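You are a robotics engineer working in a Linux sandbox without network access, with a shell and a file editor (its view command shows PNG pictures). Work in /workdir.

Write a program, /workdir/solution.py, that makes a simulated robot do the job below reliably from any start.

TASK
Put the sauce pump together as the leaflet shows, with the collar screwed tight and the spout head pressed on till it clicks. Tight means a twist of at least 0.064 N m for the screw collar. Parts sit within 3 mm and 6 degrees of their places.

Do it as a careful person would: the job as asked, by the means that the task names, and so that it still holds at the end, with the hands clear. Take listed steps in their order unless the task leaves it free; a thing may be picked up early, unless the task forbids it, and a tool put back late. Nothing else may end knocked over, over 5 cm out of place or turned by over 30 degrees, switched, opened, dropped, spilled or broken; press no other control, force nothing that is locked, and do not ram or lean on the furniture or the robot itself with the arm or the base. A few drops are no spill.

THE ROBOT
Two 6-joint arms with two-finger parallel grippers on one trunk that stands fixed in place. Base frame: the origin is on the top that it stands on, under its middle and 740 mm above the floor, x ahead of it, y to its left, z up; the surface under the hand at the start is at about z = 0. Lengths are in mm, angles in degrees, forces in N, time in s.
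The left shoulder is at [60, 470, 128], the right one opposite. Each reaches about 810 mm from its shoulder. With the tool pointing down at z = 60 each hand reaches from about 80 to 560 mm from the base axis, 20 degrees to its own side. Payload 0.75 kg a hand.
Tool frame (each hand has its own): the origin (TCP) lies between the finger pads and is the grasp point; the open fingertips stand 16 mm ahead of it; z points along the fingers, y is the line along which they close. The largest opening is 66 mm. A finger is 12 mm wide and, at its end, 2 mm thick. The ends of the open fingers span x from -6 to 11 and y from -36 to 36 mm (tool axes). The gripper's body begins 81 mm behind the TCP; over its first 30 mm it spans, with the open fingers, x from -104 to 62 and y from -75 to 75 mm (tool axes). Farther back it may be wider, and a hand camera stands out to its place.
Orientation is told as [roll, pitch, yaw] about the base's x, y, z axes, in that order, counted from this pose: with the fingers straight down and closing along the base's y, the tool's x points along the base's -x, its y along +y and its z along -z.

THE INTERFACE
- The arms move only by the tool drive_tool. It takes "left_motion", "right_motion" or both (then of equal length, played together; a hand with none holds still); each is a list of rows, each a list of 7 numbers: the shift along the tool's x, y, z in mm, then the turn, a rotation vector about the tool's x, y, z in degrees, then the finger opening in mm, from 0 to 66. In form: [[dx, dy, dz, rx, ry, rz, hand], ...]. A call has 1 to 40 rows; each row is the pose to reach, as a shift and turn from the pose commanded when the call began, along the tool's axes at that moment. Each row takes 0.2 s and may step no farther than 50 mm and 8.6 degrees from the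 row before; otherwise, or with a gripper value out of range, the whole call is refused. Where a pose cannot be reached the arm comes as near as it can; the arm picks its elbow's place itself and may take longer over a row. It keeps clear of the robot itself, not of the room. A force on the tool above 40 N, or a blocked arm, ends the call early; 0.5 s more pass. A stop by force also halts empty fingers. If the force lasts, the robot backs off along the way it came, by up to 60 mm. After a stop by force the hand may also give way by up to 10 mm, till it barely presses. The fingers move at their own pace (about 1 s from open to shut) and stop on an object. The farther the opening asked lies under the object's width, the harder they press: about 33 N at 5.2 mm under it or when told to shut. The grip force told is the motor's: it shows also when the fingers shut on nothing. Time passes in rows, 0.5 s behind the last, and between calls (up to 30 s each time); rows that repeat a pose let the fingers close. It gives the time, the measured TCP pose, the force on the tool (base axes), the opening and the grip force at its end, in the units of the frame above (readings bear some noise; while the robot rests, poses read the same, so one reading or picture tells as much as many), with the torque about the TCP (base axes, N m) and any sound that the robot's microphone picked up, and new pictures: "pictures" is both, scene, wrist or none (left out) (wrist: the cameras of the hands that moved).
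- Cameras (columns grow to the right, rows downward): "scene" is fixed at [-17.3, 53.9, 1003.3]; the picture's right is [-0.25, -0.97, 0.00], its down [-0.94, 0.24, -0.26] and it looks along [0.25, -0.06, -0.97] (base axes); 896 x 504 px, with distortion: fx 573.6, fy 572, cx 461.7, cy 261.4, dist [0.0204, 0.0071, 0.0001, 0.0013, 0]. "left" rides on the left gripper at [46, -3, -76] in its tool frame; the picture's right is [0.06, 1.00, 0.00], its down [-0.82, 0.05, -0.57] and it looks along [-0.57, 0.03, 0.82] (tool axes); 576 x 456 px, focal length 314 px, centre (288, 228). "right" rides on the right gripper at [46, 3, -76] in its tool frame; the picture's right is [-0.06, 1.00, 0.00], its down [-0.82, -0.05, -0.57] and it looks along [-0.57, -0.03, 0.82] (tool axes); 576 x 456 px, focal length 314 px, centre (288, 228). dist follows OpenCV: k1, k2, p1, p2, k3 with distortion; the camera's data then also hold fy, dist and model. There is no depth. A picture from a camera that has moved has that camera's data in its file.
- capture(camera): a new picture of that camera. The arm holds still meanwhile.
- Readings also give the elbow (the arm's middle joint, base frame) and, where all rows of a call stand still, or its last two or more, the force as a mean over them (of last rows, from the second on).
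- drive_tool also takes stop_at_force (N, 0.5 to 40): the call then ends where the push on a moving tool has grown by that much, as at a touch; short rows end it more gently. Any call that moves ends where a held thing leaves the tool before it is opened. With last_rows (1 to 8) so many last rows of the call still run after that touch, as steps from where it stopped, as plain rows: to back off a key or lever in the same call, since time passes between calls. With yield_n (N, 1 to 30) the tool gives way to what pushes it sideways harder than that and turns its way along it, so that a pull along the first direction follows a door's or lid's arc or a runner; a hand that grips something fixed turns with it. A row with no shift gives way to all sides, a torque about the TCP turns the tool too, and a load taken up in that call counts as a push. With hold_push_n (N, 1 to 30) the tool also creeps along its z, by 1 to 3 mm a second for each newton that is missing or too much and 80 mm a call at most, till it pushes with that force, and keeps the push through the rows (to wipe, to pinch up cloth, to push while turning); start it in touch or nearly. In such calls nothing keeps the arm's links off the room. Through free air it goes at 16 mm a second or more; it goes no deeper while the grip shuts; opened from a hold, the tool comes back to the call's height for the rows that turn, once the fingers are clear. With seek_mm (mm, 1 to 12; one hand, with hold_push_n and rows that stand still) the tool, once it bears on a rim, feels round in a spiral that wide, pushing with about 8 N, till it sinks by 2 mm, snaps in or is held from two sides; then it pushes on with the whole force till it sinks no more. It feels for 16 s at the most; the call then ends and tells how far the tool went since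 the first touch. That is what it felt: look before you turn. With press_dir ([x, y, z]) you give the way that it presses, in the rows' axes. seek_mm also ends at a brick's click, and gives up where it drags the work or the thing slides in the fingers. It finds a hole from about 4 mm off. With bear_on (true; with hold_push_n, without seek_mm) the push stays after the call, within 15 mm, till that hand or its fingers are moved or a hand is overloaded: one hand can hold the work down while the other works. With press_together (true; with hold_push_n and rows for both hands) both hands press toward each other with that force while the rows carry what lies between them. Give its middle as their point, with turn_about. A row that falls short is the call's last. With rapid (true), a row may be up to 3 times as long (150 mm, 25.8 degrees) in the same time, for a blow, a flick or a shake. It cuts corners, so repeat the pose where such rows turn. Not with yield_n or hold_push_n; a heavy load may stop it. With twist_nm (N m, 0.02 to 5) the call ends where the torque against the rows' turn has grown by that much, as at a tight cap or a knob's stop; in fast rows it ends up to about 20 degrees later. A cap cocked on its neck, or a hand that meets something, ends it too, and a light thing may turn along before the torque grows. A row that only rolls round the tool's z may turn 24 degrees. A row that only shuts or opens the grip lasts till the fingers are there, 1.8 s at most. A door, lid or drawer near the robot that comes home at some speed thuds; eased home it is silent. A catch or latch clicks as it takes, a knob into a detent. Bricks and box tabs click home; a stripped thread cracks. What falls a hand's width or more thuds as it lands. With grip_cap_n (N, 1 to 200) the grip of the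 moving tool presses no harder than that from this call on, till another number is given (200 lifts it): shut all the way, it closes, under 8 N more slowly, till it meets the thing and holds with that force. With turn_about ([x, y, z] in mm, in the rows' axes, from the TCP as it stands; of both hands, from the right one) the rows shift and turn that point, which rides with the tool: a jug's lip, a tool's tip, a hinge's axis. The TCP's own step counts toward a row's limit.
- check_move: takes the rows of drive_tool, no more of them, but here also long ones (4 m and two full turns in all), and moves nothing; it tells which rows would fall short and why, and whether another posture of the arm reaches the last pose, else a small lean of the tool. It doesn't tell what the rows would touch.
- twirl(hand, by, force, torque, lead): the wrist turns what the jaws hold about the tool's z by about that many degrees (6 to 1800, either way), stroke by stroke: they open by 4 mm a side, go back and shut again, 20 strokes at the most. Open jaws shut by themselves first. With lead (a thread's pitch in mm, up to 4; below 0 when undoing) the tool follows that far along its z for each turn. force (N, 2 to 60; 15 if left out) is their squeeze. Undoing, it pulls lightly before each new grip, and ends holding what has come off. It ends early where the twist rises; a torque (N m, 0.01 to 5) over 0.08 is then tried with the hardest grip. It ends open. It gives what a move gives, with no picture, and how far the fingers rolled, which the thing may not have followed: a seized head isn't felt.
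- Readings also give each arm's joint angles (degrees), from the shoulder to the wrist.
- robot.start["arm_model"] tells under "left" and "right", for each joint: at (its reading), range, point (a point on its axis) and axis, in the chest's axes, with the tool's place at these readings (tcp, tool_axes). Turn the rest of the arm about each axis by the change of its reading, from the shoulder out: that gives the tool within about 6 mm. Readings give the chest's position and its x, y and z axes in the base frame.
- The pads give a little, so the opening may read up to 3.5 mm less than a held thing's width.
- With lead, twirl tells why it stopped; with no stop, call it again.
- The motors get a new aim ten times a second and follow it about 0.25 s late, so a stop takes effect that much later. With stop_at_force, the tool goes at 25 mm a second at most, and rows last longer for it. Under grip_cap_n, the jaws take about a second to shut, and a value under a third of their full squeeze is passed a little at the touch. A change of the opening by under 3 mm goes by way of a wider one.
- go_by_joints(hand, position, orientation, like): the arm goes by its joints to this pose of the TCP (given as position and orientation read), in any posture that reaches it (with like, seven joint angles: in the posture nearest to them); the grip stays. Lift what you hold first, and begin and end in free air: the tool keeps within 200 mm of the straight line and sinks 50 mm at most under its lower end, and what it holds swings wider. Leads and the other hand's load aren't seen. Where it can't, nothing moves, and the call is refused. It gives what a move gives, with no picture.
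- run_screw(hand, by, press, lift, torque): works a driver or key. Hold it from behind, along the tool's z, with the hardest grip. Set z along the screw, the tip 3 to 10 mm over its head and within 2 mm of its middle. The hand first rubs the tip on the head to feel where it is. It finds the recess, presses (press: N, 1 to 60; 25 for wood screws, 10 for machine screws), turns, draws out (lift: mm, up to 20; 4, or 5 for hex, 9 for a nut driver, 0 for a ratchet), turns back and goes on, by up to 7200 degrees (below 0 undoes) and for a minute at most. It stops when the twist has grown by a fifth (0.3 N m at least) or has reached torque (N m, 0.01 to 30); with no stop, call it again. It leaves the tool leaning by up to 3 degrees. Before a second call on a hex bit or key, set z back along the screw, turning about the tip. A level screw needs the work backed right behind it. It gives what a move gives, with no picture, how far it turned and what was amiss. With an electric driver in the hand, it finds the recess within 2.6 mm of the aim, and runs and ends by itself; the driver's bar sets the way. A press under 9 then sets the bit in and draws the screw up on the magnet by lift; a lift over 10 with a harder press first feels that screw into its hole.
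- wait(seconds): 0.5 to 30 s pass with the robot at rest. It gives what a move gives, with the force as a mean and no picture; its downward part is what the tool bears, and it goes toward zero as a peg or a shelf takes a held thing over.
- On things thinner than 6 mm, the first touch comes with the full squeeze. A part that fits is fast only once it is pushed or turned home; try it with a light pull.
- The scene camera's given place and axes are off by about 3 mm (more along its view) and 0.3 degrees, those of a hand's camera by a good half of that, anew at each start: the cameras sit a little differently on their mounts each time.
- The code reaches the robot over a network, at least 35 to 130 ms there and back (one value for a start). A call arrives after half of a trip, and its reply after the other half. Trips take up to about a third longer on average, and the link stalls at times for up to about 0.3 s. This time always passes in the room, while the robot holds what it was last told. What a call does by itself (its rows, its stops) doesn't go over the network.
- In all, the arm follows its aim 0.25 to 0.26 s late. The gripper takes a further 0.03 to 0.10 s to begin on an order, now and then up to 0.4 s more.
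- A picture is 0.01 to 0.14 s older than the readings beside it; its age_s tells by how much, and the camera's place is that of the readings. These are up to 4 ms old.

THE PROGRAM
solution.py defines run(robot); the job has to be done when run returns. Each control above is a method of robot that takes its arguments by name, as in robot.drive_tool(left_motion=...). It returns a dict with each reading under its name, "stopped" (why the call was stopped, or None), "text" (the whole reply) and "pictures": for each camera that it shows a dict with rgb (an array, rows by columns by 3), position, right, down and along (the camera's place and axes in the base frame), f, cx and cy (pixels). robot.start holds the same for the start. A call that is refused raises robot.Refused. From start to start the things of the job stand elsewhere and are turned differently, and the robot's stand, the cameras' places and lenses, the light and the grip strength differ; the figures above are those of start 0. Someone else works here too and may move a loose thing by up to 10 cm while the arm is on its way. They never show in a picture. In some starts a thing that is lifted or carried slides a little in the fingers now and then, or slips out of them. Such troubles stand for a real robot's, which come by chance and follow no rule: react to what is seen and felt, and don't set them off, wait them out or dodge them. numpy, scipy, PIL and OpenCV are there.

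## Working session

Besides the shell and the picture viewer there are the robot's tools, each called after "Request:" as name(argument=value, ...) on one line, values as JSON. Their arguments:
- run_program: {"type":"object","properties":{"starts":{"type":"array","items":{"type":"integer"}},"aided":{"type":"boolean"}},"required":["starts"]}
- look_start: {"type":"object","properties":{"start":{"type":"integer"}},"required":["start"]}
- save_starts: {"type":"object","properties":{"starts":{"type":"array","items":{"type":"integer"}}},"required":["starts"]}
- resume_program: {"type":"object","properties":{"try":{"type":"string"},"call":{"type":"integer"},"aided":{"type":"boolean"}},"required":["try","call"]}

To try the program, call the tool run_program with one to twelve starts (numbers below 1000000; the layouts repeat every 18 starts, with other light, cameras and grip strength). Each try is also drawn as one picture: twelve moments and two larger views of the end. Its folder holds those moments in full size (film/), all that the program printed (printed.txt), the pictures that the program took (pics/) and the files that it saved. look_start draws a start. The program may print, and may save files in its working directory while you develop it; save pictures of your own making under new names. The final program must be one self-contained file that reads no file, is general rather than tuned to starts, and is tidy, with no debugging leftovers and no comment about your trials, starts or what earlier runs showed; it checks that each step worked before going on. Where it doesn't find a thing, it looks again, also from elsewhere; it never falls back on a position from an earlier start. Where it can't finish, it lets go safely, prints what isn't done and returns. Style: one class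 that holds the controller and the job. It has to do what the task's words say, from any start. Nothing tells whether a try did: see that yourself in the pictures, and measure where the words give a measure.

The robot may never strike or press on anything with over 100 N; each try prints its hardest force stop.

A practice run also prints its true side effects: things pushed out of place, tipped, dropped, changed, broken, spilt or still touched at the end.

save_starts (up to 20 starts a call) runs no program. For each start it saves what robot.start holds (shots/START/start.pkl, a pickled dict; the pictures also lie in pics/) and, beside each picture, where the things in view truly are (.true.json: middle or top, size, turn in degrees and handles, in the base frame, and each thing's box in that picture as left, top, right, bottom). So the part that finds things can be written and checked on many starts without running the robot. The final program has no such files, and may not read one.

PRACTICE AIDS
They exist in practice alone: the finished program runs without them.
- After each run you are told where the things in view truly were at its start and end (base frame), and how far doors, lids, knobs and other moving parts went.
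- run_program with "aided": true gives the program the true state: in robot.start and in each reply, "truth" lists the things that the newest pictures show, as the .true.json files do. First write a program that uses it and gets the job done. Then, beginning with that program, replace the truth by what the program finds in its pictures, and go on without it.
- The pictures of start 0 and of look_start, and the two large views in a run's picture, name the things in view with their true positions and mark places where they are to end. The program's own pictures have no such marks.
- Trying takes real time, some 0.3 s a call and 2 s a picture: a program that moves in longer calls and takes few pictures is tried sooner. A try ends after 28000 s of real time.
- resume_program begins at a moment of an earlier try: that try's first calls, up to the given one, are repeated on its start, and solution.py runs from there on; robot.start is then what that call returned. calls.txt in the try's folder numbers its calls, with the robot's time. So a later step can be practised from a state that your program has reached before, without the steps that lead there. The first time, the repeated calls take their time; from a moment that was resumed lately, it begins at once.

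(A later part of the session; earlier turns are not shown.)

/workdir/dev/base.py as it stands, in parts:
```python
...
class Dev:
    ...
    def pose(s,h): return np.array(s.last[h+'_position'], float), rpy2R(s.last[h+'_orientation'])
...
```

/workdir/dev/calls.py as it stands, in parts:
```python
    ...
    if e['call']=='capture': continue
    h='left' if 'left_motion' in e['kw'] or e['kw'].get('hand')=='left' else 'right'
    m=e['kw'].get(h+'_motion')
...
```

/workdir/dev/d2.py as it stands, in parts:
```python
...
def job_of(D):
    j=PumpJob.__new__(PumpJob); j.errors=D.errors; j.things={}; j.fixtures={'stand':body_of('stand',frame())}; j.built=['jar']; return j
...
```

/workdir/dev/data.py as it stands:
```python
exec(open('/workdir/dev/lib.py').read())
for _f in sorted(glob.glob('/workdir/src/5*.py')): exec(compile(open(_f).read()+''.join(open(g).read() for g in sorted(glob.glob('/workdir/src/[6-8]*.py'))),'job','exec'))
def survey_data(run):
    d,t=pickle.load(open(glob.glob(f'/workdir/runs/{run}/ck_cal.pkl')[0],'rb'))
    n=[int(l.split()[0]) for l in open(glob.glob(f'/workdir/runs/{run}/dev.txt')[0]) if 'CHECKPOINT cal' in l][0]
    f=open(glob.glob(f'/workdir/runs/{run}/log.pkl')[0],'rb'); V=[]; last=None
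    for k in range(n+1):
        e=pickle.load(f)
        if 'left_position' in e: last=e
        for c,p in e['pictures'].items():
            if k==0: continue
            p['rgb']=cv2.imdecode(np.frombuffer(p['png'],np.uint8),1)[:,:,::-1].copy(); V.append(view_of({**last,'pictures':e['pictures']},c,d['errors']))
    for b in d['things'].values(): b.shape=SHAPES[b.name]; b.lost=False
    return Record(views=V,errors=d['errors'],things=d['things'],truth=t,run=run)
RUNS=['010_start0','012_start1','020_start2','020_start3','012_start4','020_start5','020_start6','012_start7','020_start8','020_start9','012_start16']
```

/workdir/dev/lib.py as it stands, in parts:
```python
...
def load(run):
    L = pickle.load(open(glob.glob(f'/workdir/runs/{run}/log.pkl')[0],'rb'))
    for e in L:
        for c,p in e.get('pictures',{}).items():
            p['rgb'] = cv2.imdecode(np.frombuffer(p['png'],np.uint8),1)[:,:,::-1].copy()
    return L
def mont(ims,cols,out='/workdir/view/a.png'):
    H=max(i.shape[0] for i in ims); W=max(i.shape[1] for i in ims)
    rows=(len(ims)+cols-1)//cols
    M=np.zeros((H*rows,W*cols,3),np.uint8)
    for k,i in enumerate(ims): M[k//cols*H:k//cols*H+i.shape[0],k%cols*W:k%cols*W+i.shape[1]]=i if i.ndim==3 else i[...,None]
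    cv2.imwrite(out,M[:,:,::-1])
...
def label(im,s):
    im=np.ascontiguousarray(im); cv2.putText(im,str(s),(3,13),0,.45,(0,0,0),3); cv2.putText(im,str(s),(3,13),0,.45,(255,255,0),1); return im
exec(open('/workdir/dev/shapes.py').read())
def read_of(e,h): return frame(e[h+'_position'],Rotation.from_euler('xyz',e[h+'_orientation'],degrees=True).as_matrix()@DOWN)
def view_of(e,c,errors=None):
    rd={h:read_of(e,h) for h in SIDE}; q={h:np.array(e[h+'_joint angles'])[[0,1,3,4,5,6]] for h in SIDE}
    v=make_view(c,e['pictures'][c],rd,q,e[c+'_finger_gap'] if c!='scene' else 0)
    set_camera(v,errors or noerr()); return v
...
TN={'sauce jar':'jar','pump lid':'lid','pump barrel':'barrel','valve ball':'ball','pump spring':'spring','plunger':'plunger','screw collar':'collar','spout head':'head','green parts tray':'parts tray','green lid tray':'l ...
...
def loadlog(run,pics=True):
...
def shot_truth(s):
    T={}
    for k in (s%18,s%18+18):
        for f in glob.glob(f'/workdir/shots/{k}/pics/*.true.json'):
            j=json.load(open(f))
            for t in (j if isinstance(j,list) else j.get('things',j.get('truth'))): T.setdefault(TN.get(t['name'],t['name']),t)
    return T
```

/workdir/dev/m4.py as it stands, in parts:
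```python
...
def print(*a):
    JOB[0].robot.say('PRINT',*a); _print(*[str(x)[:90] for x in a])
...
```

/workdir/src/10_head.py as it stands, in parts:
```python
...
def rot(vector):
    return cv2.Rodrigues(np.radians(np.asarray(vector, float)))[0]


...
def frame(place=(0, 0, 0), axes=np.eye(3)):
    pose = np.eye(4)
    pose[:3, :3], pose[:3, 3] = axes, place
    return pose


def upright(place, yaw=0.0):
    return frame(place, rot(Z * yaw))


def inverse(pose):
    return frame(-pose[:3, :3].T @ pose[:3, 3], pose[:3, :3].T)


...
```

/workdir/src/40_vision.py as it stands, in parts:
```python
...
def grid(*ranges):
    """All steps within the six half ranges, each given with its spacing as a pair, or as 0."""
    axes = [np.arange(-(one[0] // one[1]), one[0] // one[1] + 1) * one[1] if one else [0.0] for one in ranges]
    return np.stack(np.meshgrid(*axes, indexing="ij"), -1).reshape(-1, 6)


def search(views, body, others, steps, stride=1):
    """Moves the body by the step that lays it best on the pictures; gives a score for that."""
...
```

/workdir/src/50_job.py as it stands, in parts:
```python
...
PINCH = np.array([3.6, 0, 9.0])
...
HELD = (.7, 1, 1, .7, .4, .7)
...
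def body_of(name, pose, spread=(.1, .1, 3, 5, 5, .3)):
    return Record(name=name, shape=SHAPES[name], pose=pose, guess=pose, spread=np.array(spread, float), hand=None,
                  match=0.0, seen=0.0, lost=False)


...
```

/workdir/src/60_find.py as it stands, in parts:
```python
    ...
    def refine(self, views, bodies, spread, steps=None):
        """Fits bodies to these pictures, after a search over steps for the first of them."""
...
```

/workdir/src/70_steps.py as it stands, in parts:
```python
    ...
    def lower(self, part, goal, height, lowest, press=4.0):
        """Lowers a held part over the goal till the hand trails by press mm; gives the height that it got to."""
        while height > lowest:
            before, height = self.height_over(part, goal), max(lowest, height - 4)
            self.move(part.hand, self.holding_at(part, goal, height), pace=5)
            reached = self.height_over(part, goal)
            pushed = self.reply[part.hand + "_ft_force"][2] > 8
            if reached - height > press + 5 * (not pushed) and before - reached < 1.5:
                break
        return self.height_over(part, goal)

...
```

View /workdir/view/a.png

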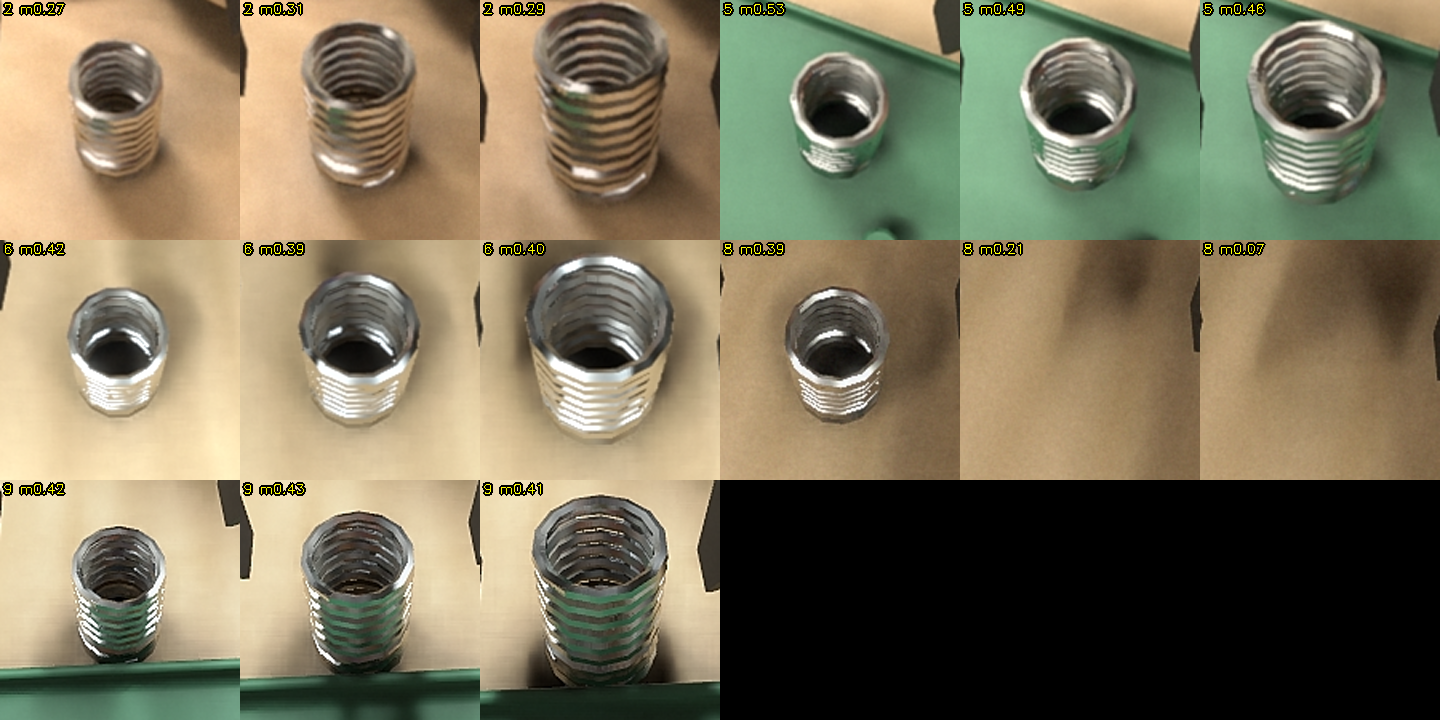

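```bash
cd /workdir; cat > dev/pics.py <<'E'
import sys
exec(open('/workdir/dev/lib.py').read())
# pics.py RUN a b step scale cols crop names
L=loadlog(sys.argv[1],False); a,b,st=map(int,sys.argv[2:5]); sc=float(sys.argv[5]); cols=int(sys.argv[6]); crop=[int(x) for x in sys.argv[7].split(',')]; names=sys.argv[8].split(',') if len(sys.argv)>8 else []
ims=[]
for e in [e for e in L[a:b+1] if e['pictures']][::st]:
    c,p=list(e['pictures'].items())[0]; im=cv2.imdecode(np.frombuffer(p['png'],np.uint8),1)[:,:,::-1]
    if c!='scene': im=im[crop[1]:crop[3],crop[0]:crop[2]][::-1,::-1]
    ims.append(label(cv2.resize(im,None,fx=sc,fy=sc,interpolation=cv2.INTER_AREA if sc<1 else cv2.INTER_CUBIC),e['n']))
    if names: print(e['n'],*[f"{TN[t['name']]} {t['centre']} z{t['foot_top_z']} y{t['yaw']} t{t['tilt']}".replace('.0','') for t in e.get('truth',[]) if TN.get(t['name']) in names])
mont(ims,cols)
E
python dev/pics.py 023_start14 254 310 1 1 5 160,90,420,380 spring,barrel
```

```text
254 barrel [259, 99, 75] z[24, 126] y-5 t0 spring [127, -40, 18] z[0, 36] y31 t0
257 barrel [259, 99, 75] z[24, 126] y-5 t0 spring [126, -40, 47] z[28, 65] y31 t0
260 barrel [259, 99, 75] z[24, 126] y-5 t0 spring [275, 80, 170] z[152, 188] y115 t0
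262 barrel [259, 99, 75] z[24, 126] y-5 t0 spring [258, 99, 162] z[144, 180] y115 t0
272 barrel [259, 99, 75] z[24, 126] y-5 t0 spring [259, 99, 143] z[123, 163] y117 t6
280 barrel [258, 101, 75] z[24, 126] y-4 t0 spring [261, 98, 139] z[117, 161] y122 t24
285 barrel [257, 103, 75] z[24, 126] y-5 t0 spring [258, 99, 144] z[123, 165] y128 t21
297 barrel [257, 103, 75] z[24, 126] y-5 t0 spring [261, 99, 138] z[116, 159] y128 t22
303 barrel [257, 103, 75] z[24, 126] y-5 t0 spring [260, 99, 137] z[116, 159] y129 t21
308 barrel [257, 103, 75] z[24, 126] y-5 t0 spring [259, 100, 141] z[120, 163] y129 t22
```

View /workdir/view/a.png

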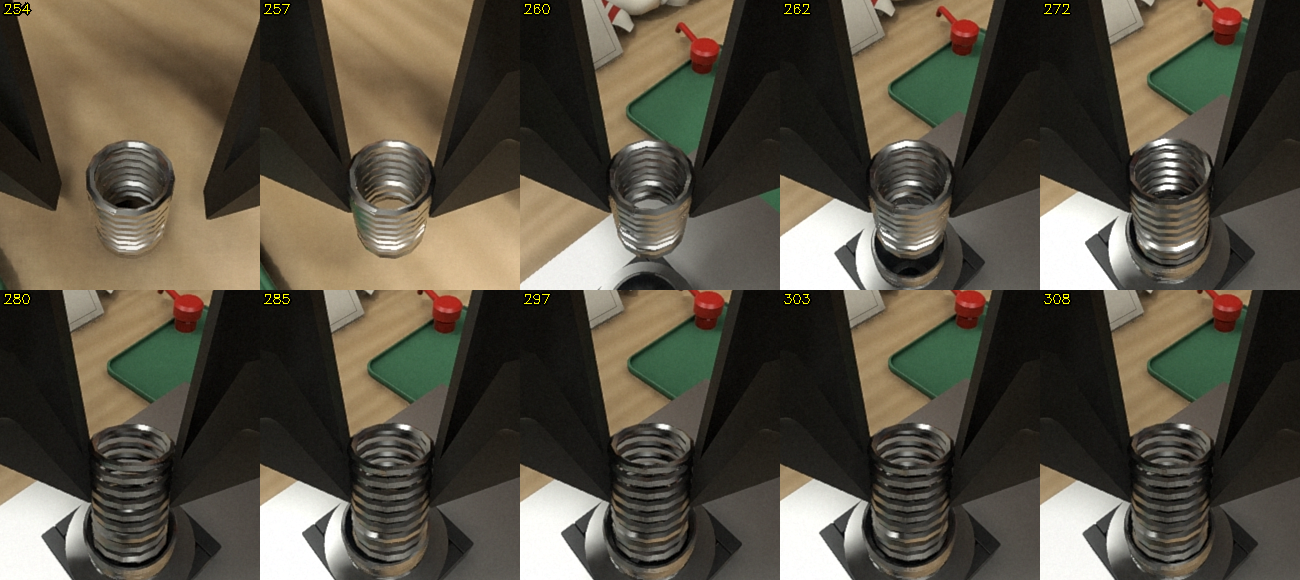

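```bash
cd /workdir; cat > /tmp/a.py <<'E'
exec(open('/workdir/dev/lib.py').read())
print(shot_truth(14)['spring'],shot_truth(14)['plunger']['size'])
for run in ('023_start10','023_start14','020_start2','020_start5','020_start8'):
    L=loadlog(run,False); seq=[]; out=[]
    for a,e in zip(L,L[1:]):
        h='left' if 'left_motion' in e['kw'] else 'right'; m=e['kw'].get(h+'_motion')
        if m and len(m)==2 and 3.3<np.linalg.norm(m[-1][:3])<5.5 and m[-1][2]>3 and m[-1][6]==0 and h+'_position' in a:
            d=np.subtract(e[h+'_position'],a[h+'_position']); seq.append((e['n'],e[h+'_ft_force'][2],-d[2],d[:2]))
        else:
            if len(seq)>=4: out.append(seq)
            seq=[]
    for s in out[:7]: print(run[-2:],s[0][0],' '.join(f"{f:.0f}/{dz:.1f}" for _,f,dz,_ in s[:11]),'drift',np.cumsum([x[3] for x in s],0)[[0,2]].round(1).tolist())
E
python /tmp/a.py
```

```text
{'name': 'pump spring', 'centre': [409.0, -59.0, 22.0], 'size': [25.0, 24.0, 36.0], 'yaw': 32.0, 'tilt': 0, 'foot_top_z': [4.0, 40.0], 'box': [587, 318, 608, 350]} [25.0, 25.0, 86.0]
10 64 1/4.1 0/3.5 2/3.6 1/4.5 3/3.6 14/0.5 drift [[0.1, 0.2], [-0.1, 0.1]]
10 95 2/3.4 1/3.1 1/4.9 1/3.5 0/4.3 1/3.8 2/4.2 2/3.4 1/5.0 1/4.5 1/3.8 drift [[0.3, 0.2], [0.0, 0.2]]
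14 120 1/2.7 1/4.1 1/3.5 0/4.3 1/3.9 13/0.3 drift [[0.3, -0.2], [0.0, -0.6]]
14 150 2/2.7 2/5.1 2/2.7 2/3.5 2/4.7 3/3.8 2/3.4 1/4.0 1/4.3 3/3.6 1/4.6 drift [[0.2, -0.5], [-0.3, -0.4]]
14 237 0/5.3 1/3.7 3/2.5 7/2.8 14/0.4 drift [[-0.1, -1.2], [0.1, 0.2]]
14 267 2/3.9 2/3.9 3/4.6 8/2.3 9/1.1 drift [[-0.5, 0.2], [-1.1, 0.1]]
14 275 2/4.3 4/3.1 8/1.6 7/2.6 drift [[-0.1, 0.0], [0.4, -1.6]]
14 332 3/3.3 2/4.9 3/3.0 11/1.2 drift [[0.4, -0.5], [0.5, -1.3]]
14 348 3/2.3 3/3.8 8/2.9 10/2.5 12/1.6 drift [[0.3, -0.5], [1.1, -0.5]]
t2 49 1/2.9 1/5.0 1/3.5 0/3.2 6/2.7 14/0.3 drift [[0.8, -0.8], [0.3, 0.0]]
t2 78 2/3.1 1/3.6 5/4.6 12/-0.3 16/0.4 drift [[-0.3, -0.1], [-0.6, 0.4]]
t2 112 2/5.4 2/1.7 1/4.4 2/4.4 2/6.0 1/2.5 1/5.0 1/3.5 1/4.6 0/3.6 drift [[0.1, -0.2], [0.7, -1.3]]
t2 126 1/2.1 1/2.6 2/3.9 2/3.6 1/3.9 2/4.3 1/3.6 1/3.3 5/4.0 15/0.1 drift [[0.2, 0.0], [0.4, -0.7]]
t2 203 3/3.5 4/4.8 3/3.0 4/3.1 4/3.2 drift [[0.3, 0.2], [0.0, 0.0]]
t2 234 2/2.0 2/4.5 3/3.6 8/4.5 13/-0.1 drift [[0.1, -0.7], [0.5, 0.7]]
t2 268 3/4.8 3/3.4 3/4.2 3/4.2 2/6.4 3/3.4 2/5.0 2/3.7 drift [[-0.2, 0.2], [0.1, 0.0]]
t5 51 1/2.8 -0/5.3 0/2.9 1/4.0 7/2.3 14/0.1 drift [[-0.8, 0.6], [-0.1, 0.1]]
t5 77 2/1.1 1/3.2 1/4.0 8/2.5 13/-0.1 drift [[0.4, 0.1], [0.5, 0.7]]
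t5 106 1/4.5 1/2.6 0/5.0 -2/3.7 drift [[-0.3, 0.5], [-0.5, 1.0]]
t5 113 1/3.6 1/4.2 1/5.2 1/3.9 1/4.1 1/3.6 1/3.9 0/3.8 2/4.3 2/3.1 2/5.1 drift [[0.3, 0.3], [0.5, -0.2]]
t5 151 3/3.3 2/4.1 2/4.1 3/3.6 11/1.4 drift [[-0.5, -0.4], [-0.5, 0.4]]
t5 210 0/5.2 3/3.6 4/2.8 2/2.7 1/4.7 drift [[-0.7, -0.3], [0.3, 0.0]]
t5 254 2/4.5 3/3.3 3/4.3 2/4.4 2/4.0 3/4.0 drift [[0.1, 0.1], [0.2, 0.1]]
t8 54 -0/4.3 2/3.1 0/3.4 0/4.4 6/2.4 12/0.2 drift [[-0.1, 0.4], [0.0, 0.5]]
t8 85 1/3.8 1/3.8 1/4.3 2/3.3 11/0.6 drift [[-1.1, -1.3], [-0.7, -0.8]]
t8 121 2/7.9 2/5.5 2/4.2 2/4.4 2/5.0 1/3.3 1/2.7 0/4.6 1/4.6 1/3.0 1/3.2 drift [[-0.4, -1.2], [-0.2, -1.3]]
t8 138 2/2.7 6/3.1 2/3.8 2/3.7 4/3.5 12/1.9 13/2.0 drift [[-0.2, -0.2], [-0.1, 0.2]]
t8 225 2/5.3 4/2.7 3/3.6 3/3.5 2/4.4 3/3.7 drift [[-0.5, 0.1], [-1.2, -0.2]]
t8 255 2/4.2 2/1.9 2/4.4 4/2.2 10/0.1 drift [[-0.1, 0.1], [0.0, -0.2]]
t8 293 5/0.9 4/5.9 5/2.9 7/0.9 9/0.9 drift [[-0.2, -0.3], [-0.6, 0.7]]
```

```bash
cd /workdir; cat > /tmp/a.py <<'E'
__name__='x'
exec(open('/workdir/dev/d2.py').read())
import re
def pivoted(part,angle): return frame(PINCH,rot(Y*angle))@frame(-PINCH)@part
for run in ('020_start2','020_start5','020_start6','020_start8','020_start9','023_start14'):
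    d,t=pickle.load(open(f'/workdir/runs/{run}/ck_cal.pkl','rb')); L=loadlog(run,False); j=job_of(Record(errors=d['errors']))
    ln=[l for l in open(f'/workdir/runs/{run}/dev.txt') if 'sight spring' in l]; o=[]
    def V(e):
        c=list(e['pictures'])[0]; p=e['pictures'][c]; p['rgb']=cv2.imdecode(np.frombuffer(p['png'],np.uint8),1)[:,:,::-1].copy(); return view_of(e,c,d['errors'])
    for l in ln:
        n=int(l.split()[0])
        if not(L[n+1]['kw'].get('left_motion') or L[n+1]['kw'].get('right_motion') or [[1]*7])[0][6]==0: continue
        v=V(L[n]); h=v.name; at=np.array(re.search(r'at \[([^]]*)\]',l).group(1).split(),float); P=inverse(v.tools[h])@upright(at); P[1,3]=0; k=0
        for e in L[n+1:]:
            if e.get(h+'_finger_gap',24)>28: break
            if h not in e['pictures']: continue
            v=V(e); k+=1
            if k>6: break
            tt=[x for x in e['truth'] if x['name']=='pump spring'][0]
            b=body_of('spring',P); b.hand=h; s0=search([v],b,(),grid(0,0,0,(1,1),0,(1,1))); R=[]
            for a in range(-28,29,4):
                b.pose=pivoted(P,a); p0=b.pose; s=search([v],b,(),np.outer(range(-2,11),[0,0,0,0,0,1.])); R.append((s,a,b.pose[2,3]-p0[2,3]))
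            s,a,dz=max(R); b.pose=P; j.refine([v],[b],HELD); o.append(f"{e['n']}:t{tt['tilt']} {s0:.1f}/{s:.1f} a{a} z{dz:.0f} m{b.match:.2f}")
    print(run[-2:],' | '.join(o))
E
export OMP_NUM_THREADS=1; python /tmp/a.py
```

```text
t2 186:t0 2.3/2.7 a-12 z1 m0.24 | 190:t1 2.7/2.8 a-8 z0 m0.35 | 196:t1 2.6/2.8 a-8 z-1 m0.32
t5 205:t1 2.7/2.7 a-8 z0 m0.43 | 209:t0 2.2/2.2 a-8 z1 m0.41 | 242:t0 1.7/1.8 a-8 z-2 m0.30 | 246:t2 2.2/2.7 a-16 z5 m0.45 | 248:t1 2.4/2.8 a-12 z9 m0.45
t6 205:t0 2.1/1.9 a0 z-2 m0.47 | 209:t1 2.8/2.7 a0 z-2 m0.49 | 211:t1 2.7/2.7 a0 z-2 m0.46
t8 213:t1 2.9/3.0 a-28 z-1 m0.43 | 217:t1 3.0/3.3 a-20 z0 m0.49 | 219:t1 3.0/3.2 a-20 z0 m0.50
t9 162:t0 2.6/3.0 a-4 z7 m0.39 | 166:t0 3.8/3.8 a0 z0 m0.57 | 169:t1 3.7/3.7 a-8 z7 m0.58
14 233:t1 2.7/2.5 a0 z-2 m0.46 | 236:t1 2.7/2.4 a0 z-2 m0.40 | 257:t0 2.4/2.4 a0 z-1 m0.43 | 260:t0 2.7/2.7 a0 z-1 m0.43 | 262:t0 2.8/2.8 a0 z-1 m0.46 | 272:t6 2.8/3.0 a12 z-2 m0.44 | 280:t24 2.8/3.2 a24 z0 m0.44 | 285:t21 2.9/3.1 a28 z-2 m0.41
```

```bash
cd /workdir && ls && wc -l src/* dev/*.py && cat src/10_head.py src/20_arm.py
```

```text
dev
old
pics
runs
shots
solution.py
src
start0
view
    86 src/10_head.py
    68 src/20_arm.py
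   160 src/30_shapes.py
   296 src/40_vision.py
   404 src/50_job.py
   179 src/60_find.py
   231 src/70_steps.py
   109 src/80_work.py
     4 src/90_run.py
     7 dev/a1.py
     9 dev/a2.py
    59 dev/base.py
     8 dev/calls.py
    38 dev/d1.py
    13 dev/d2.py
    15 dev/data.py
    22 dev/e1.py
    26 dev/e2.py
    19 dev/e3.py
    28 dev/e4.py
    21 dev/fing.py
    81 dev/fit0.py
    28 dev/fr.py
    16 dev/fr2.py
     2 dev/full.py
    60 dev/geo.py
    56 dev/kin.py
    68 dev/lib.py
    59 dev/m1.py
    76 dev/m2.py
    27 dev/m3.py
    37 dev/m4.py
    16 dev/mont.py
     9 dev/names.py
    11 dev/ov.py
    11 dev/pics.py
     6 dev/rep.py
    19 dev/replay.py
    22 dev/shapes.py
     8 dev/t1.py
    48 dev/t2.py
    36 dev/t3.py
     6 dev/t4.py
    46 dev/t5.py
    38 dev/wrap.py
    14 dev/x1.py
    14 dev/x2.py
     4 dev/x3.py
    20 dev/x4.py
    16 dev/x5.py
    12 dev/x6.py
    15 dev/x7.py
    16 dev/x8.py
    51 dev/x9.py
  2750 total
"""Puts the sauce pump together: lid, barrel, ball, spring, plunger, collar, spout head.

The arms' readings are some degrees off, so the program first calibrates both arms against the jar,
the lid and the trays.  Things are found by fitting their outlines to the edges in the pictures.
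Poses are 4x4 matrices in the base frame, lengths are in mm and angles in degrees.
"""
from types import SimpleNamespace as Record

import cv2
import numpy as np
from scipy.spatial.transform import Rotation

# ---------------------------------------------------------------- poses

X, Y, Z = np.eye(3)
DOWN = np.diag([-1.0, 1.0, -1.0])


def rot(vector):
    return cv2.Rodrigues(np.radians(np.asarray(vector, float)))[0]


def rotvec(matrix):
    return Rotation.from_matrix(matrix[:3, :3]).as_rotvec(degrees=True)


def frame(place=(0, 0, 0), axes=np.eye(3)):
    pose = np.eye(4)
    pose[:3, :3], pose[:3, 3] = axes, place
    return pose


def upright(place, yaw=0.0):
    return frame(place, rot(Z * yaw))


def inverse(pose):
    return frame(-pose[:3, :3].T @ pose[:3, 3], pose[:3, :3].T)


def carry(pose, points):
    return np.asarray(points, float) @ pose[:3, :3].T + pose[:3, 3]


def shifted(pose, by):
    return frame(pose[:3, 3] + by, pose[:3, :3])


def nudged(pose, step):
    """The pose turned about its own origin by step[:3] and shifted by step[3:], in base axes."""
    return frame(pose[:3, 3] + step[3:], rot(step[:3]) @ pose[:3, :3])


def step_between(first, second):
    return np.r_[rotvec(second[:3, :3] @ first[:3, :3].T), second[:3, 3] - first[:3, 3]]


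def heading(vector):
    return np.degrees(np.arctan2(vector[1], vector[0]))


def yaw_of(pose):
    return heading(pose[:3, 0])


def tilt_of(pose):
    return np.degrees(np.arccos(np.clip(pose[2, 2], -1, 1)))


def wrap(angle, period=360.0):
    return (angle + period / 2) % period - period / 2


def length(vector):
    return np.linalg.norm(vector, axis=-1)


def unit(vector):
    return vector / (length(vector)[..., None] + 1e-12)


def pointing(yaw, pitch=0.0):
    """Tool axes with the camera looking toward yaw; a positive pitch makes it look more steeply down."""
    return rot(Z * yaw) @ rot(Y * pitch) @ DOWN


# ---------------------------------------------------------------- the arms

SIDE = {"left": 1, "right": -1}
SHOULDER = {"left": np.array([60.0, 470.0, 128.0]), "right": np.array([60.0, -470.0, 128.0])}
UPPER_ARM, FOREARM, HAND = np.array([59.55, 0.0, 300.0]), 300.0, 199.7
MOUNT = {"left": frame([46.4, -2.9, -76.6], rot([-28.07, -26.45, 83.63])),
         "right": frame([46.5, 2.9, -76.2], rot([-26.87, -28.54, 90.22]))}
# An arm's errors: six joint zeros, three sags, the foot's tilt and shift, the camera's turn and shift.
ERROR_SPREAD = np.array([1, 1, 1, 2.5, 2.5, 2.5, .3, .3, .3, .4, .4, 4, 4, 5, .25, .25, .25, 1.5, 1.5, 1.5])
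MOUNT_ERRORS = slice(14, 20)


def chain(hand, joints):
    """The tool's pose at these joint angles, and each joint's axis and a point on it."""
    spin = -SIDE[hand] * Z
    links = ((spin, SHOULDER[hand]), (Y, 0 * Z), (Y, UPPER_ARM), (spin, FOREARM * Z), (Y, 0 * Z), (spin, 0 * Z))
    axes, place, lines, points = np.eye(3), np.zeros(3), [], []
    for angle, (axis, link) in zip(joints, links):
        place = place + axes @ link
        lines.append(axes @ axis)
        points.append(place)
        axes = axes @ rot(axis * angle)
    return frame(place + HAND * axes[:, 2], axes), np.array(lines), np.array(points)


def joints_for(hand, pose):
    """Joint angles that give this pose with the elbow up, or None if it is out of reach."""
    wrist = pose[:3, 3] - HAND * pose[:3, 2] - SHOULDER[hand]
    upper, crank = length(UPPER_ARM), np.arctan2(UPPER_ARM[0], UPPER_ARM[2])
    cosine = (wrist @ wrist - upper ** 2 - FOREARM ** 2) / (2 * upper * FOREARM)
    if abs(cosine) > 1:
        return None
    bend = np.arccos(cosine)
    lean = np.arctan2(length(wrist[:2]), wrist[2]) - np.arctan2(FOREARM * np.sin(bend), upper + FOREARM * cosine)
    swing, shoulder, elbow = heading(wrist), np.degrees(lean - crank), np.degrees(bend + crank)
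    rest = (rot(Z * swing) @ rot(Y * (shoulder + elbow))).T @ pose[:3, :3]
    roll = wrap(heading(rest[:, 2]), 180)
    rest = rot(-Z * roll) @ rest
    pitch = np.degrees(np.arctan2(rest[0, 2], rest[2, 2]))
    side = -SIDE[hand]
    return np.array([side * swing, shoulder, elbow, side * roll, pitch, side * yaw_of(rot(-Y * pitch) @ rest)])


def joint_twists(lines, points, about):
    """Turn and shift of a point on the hand for one degree of each joint, as columns."""
    return np.hstack([lines, np.radians(np.cross(lines, about - points))]).T


def gravity_torques(pose, lines, points):
    masses = ((1, .8, (points[1] + points[2]) / 2), (2, .8, .4 * points[2] + .6 * points[4]),
              (4, .9, carry(pose, [-15, 0, -130])))
    return np.array([sum(mass * 9.81e-3 * np.cross(Z, place - points[j]) @ lines[j]
                         for link, mass, place in masses if link >= j) for j in (1, 2, 4)])


def arm_error(hand, joints, errors):
    """The motion that takes the tool's pose as read to its true pose, and the twists of the arm's errors."""
    read, lines, points = chain(hand, joints)
    torques = gravity_torques(read, lines, points) - [5.0, 2.5, 0.0]
    bent = joints + errors[:6]
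    bent[[1, 2, 4]] += errors[6:9] * torques
    true, lines, points = chain(hand, bent)
    foot = frame(SHOULDER[hand] + errors[11:14], rot([*errors[9:11], 0])) @ frame(-SHOULDER[hand])
    twists = joint_twists(lines, points, np.zeros(3))
    tilts = joint_twists(np.eye(3)[:2], SHOULDER[hand], np.zeros(3))
    return foot @ true @ inverse(read), np.hstack([twists, twists[:, [1, 2, 4]] * torques, tilts, np.eye(6)[:, 3:]])
```

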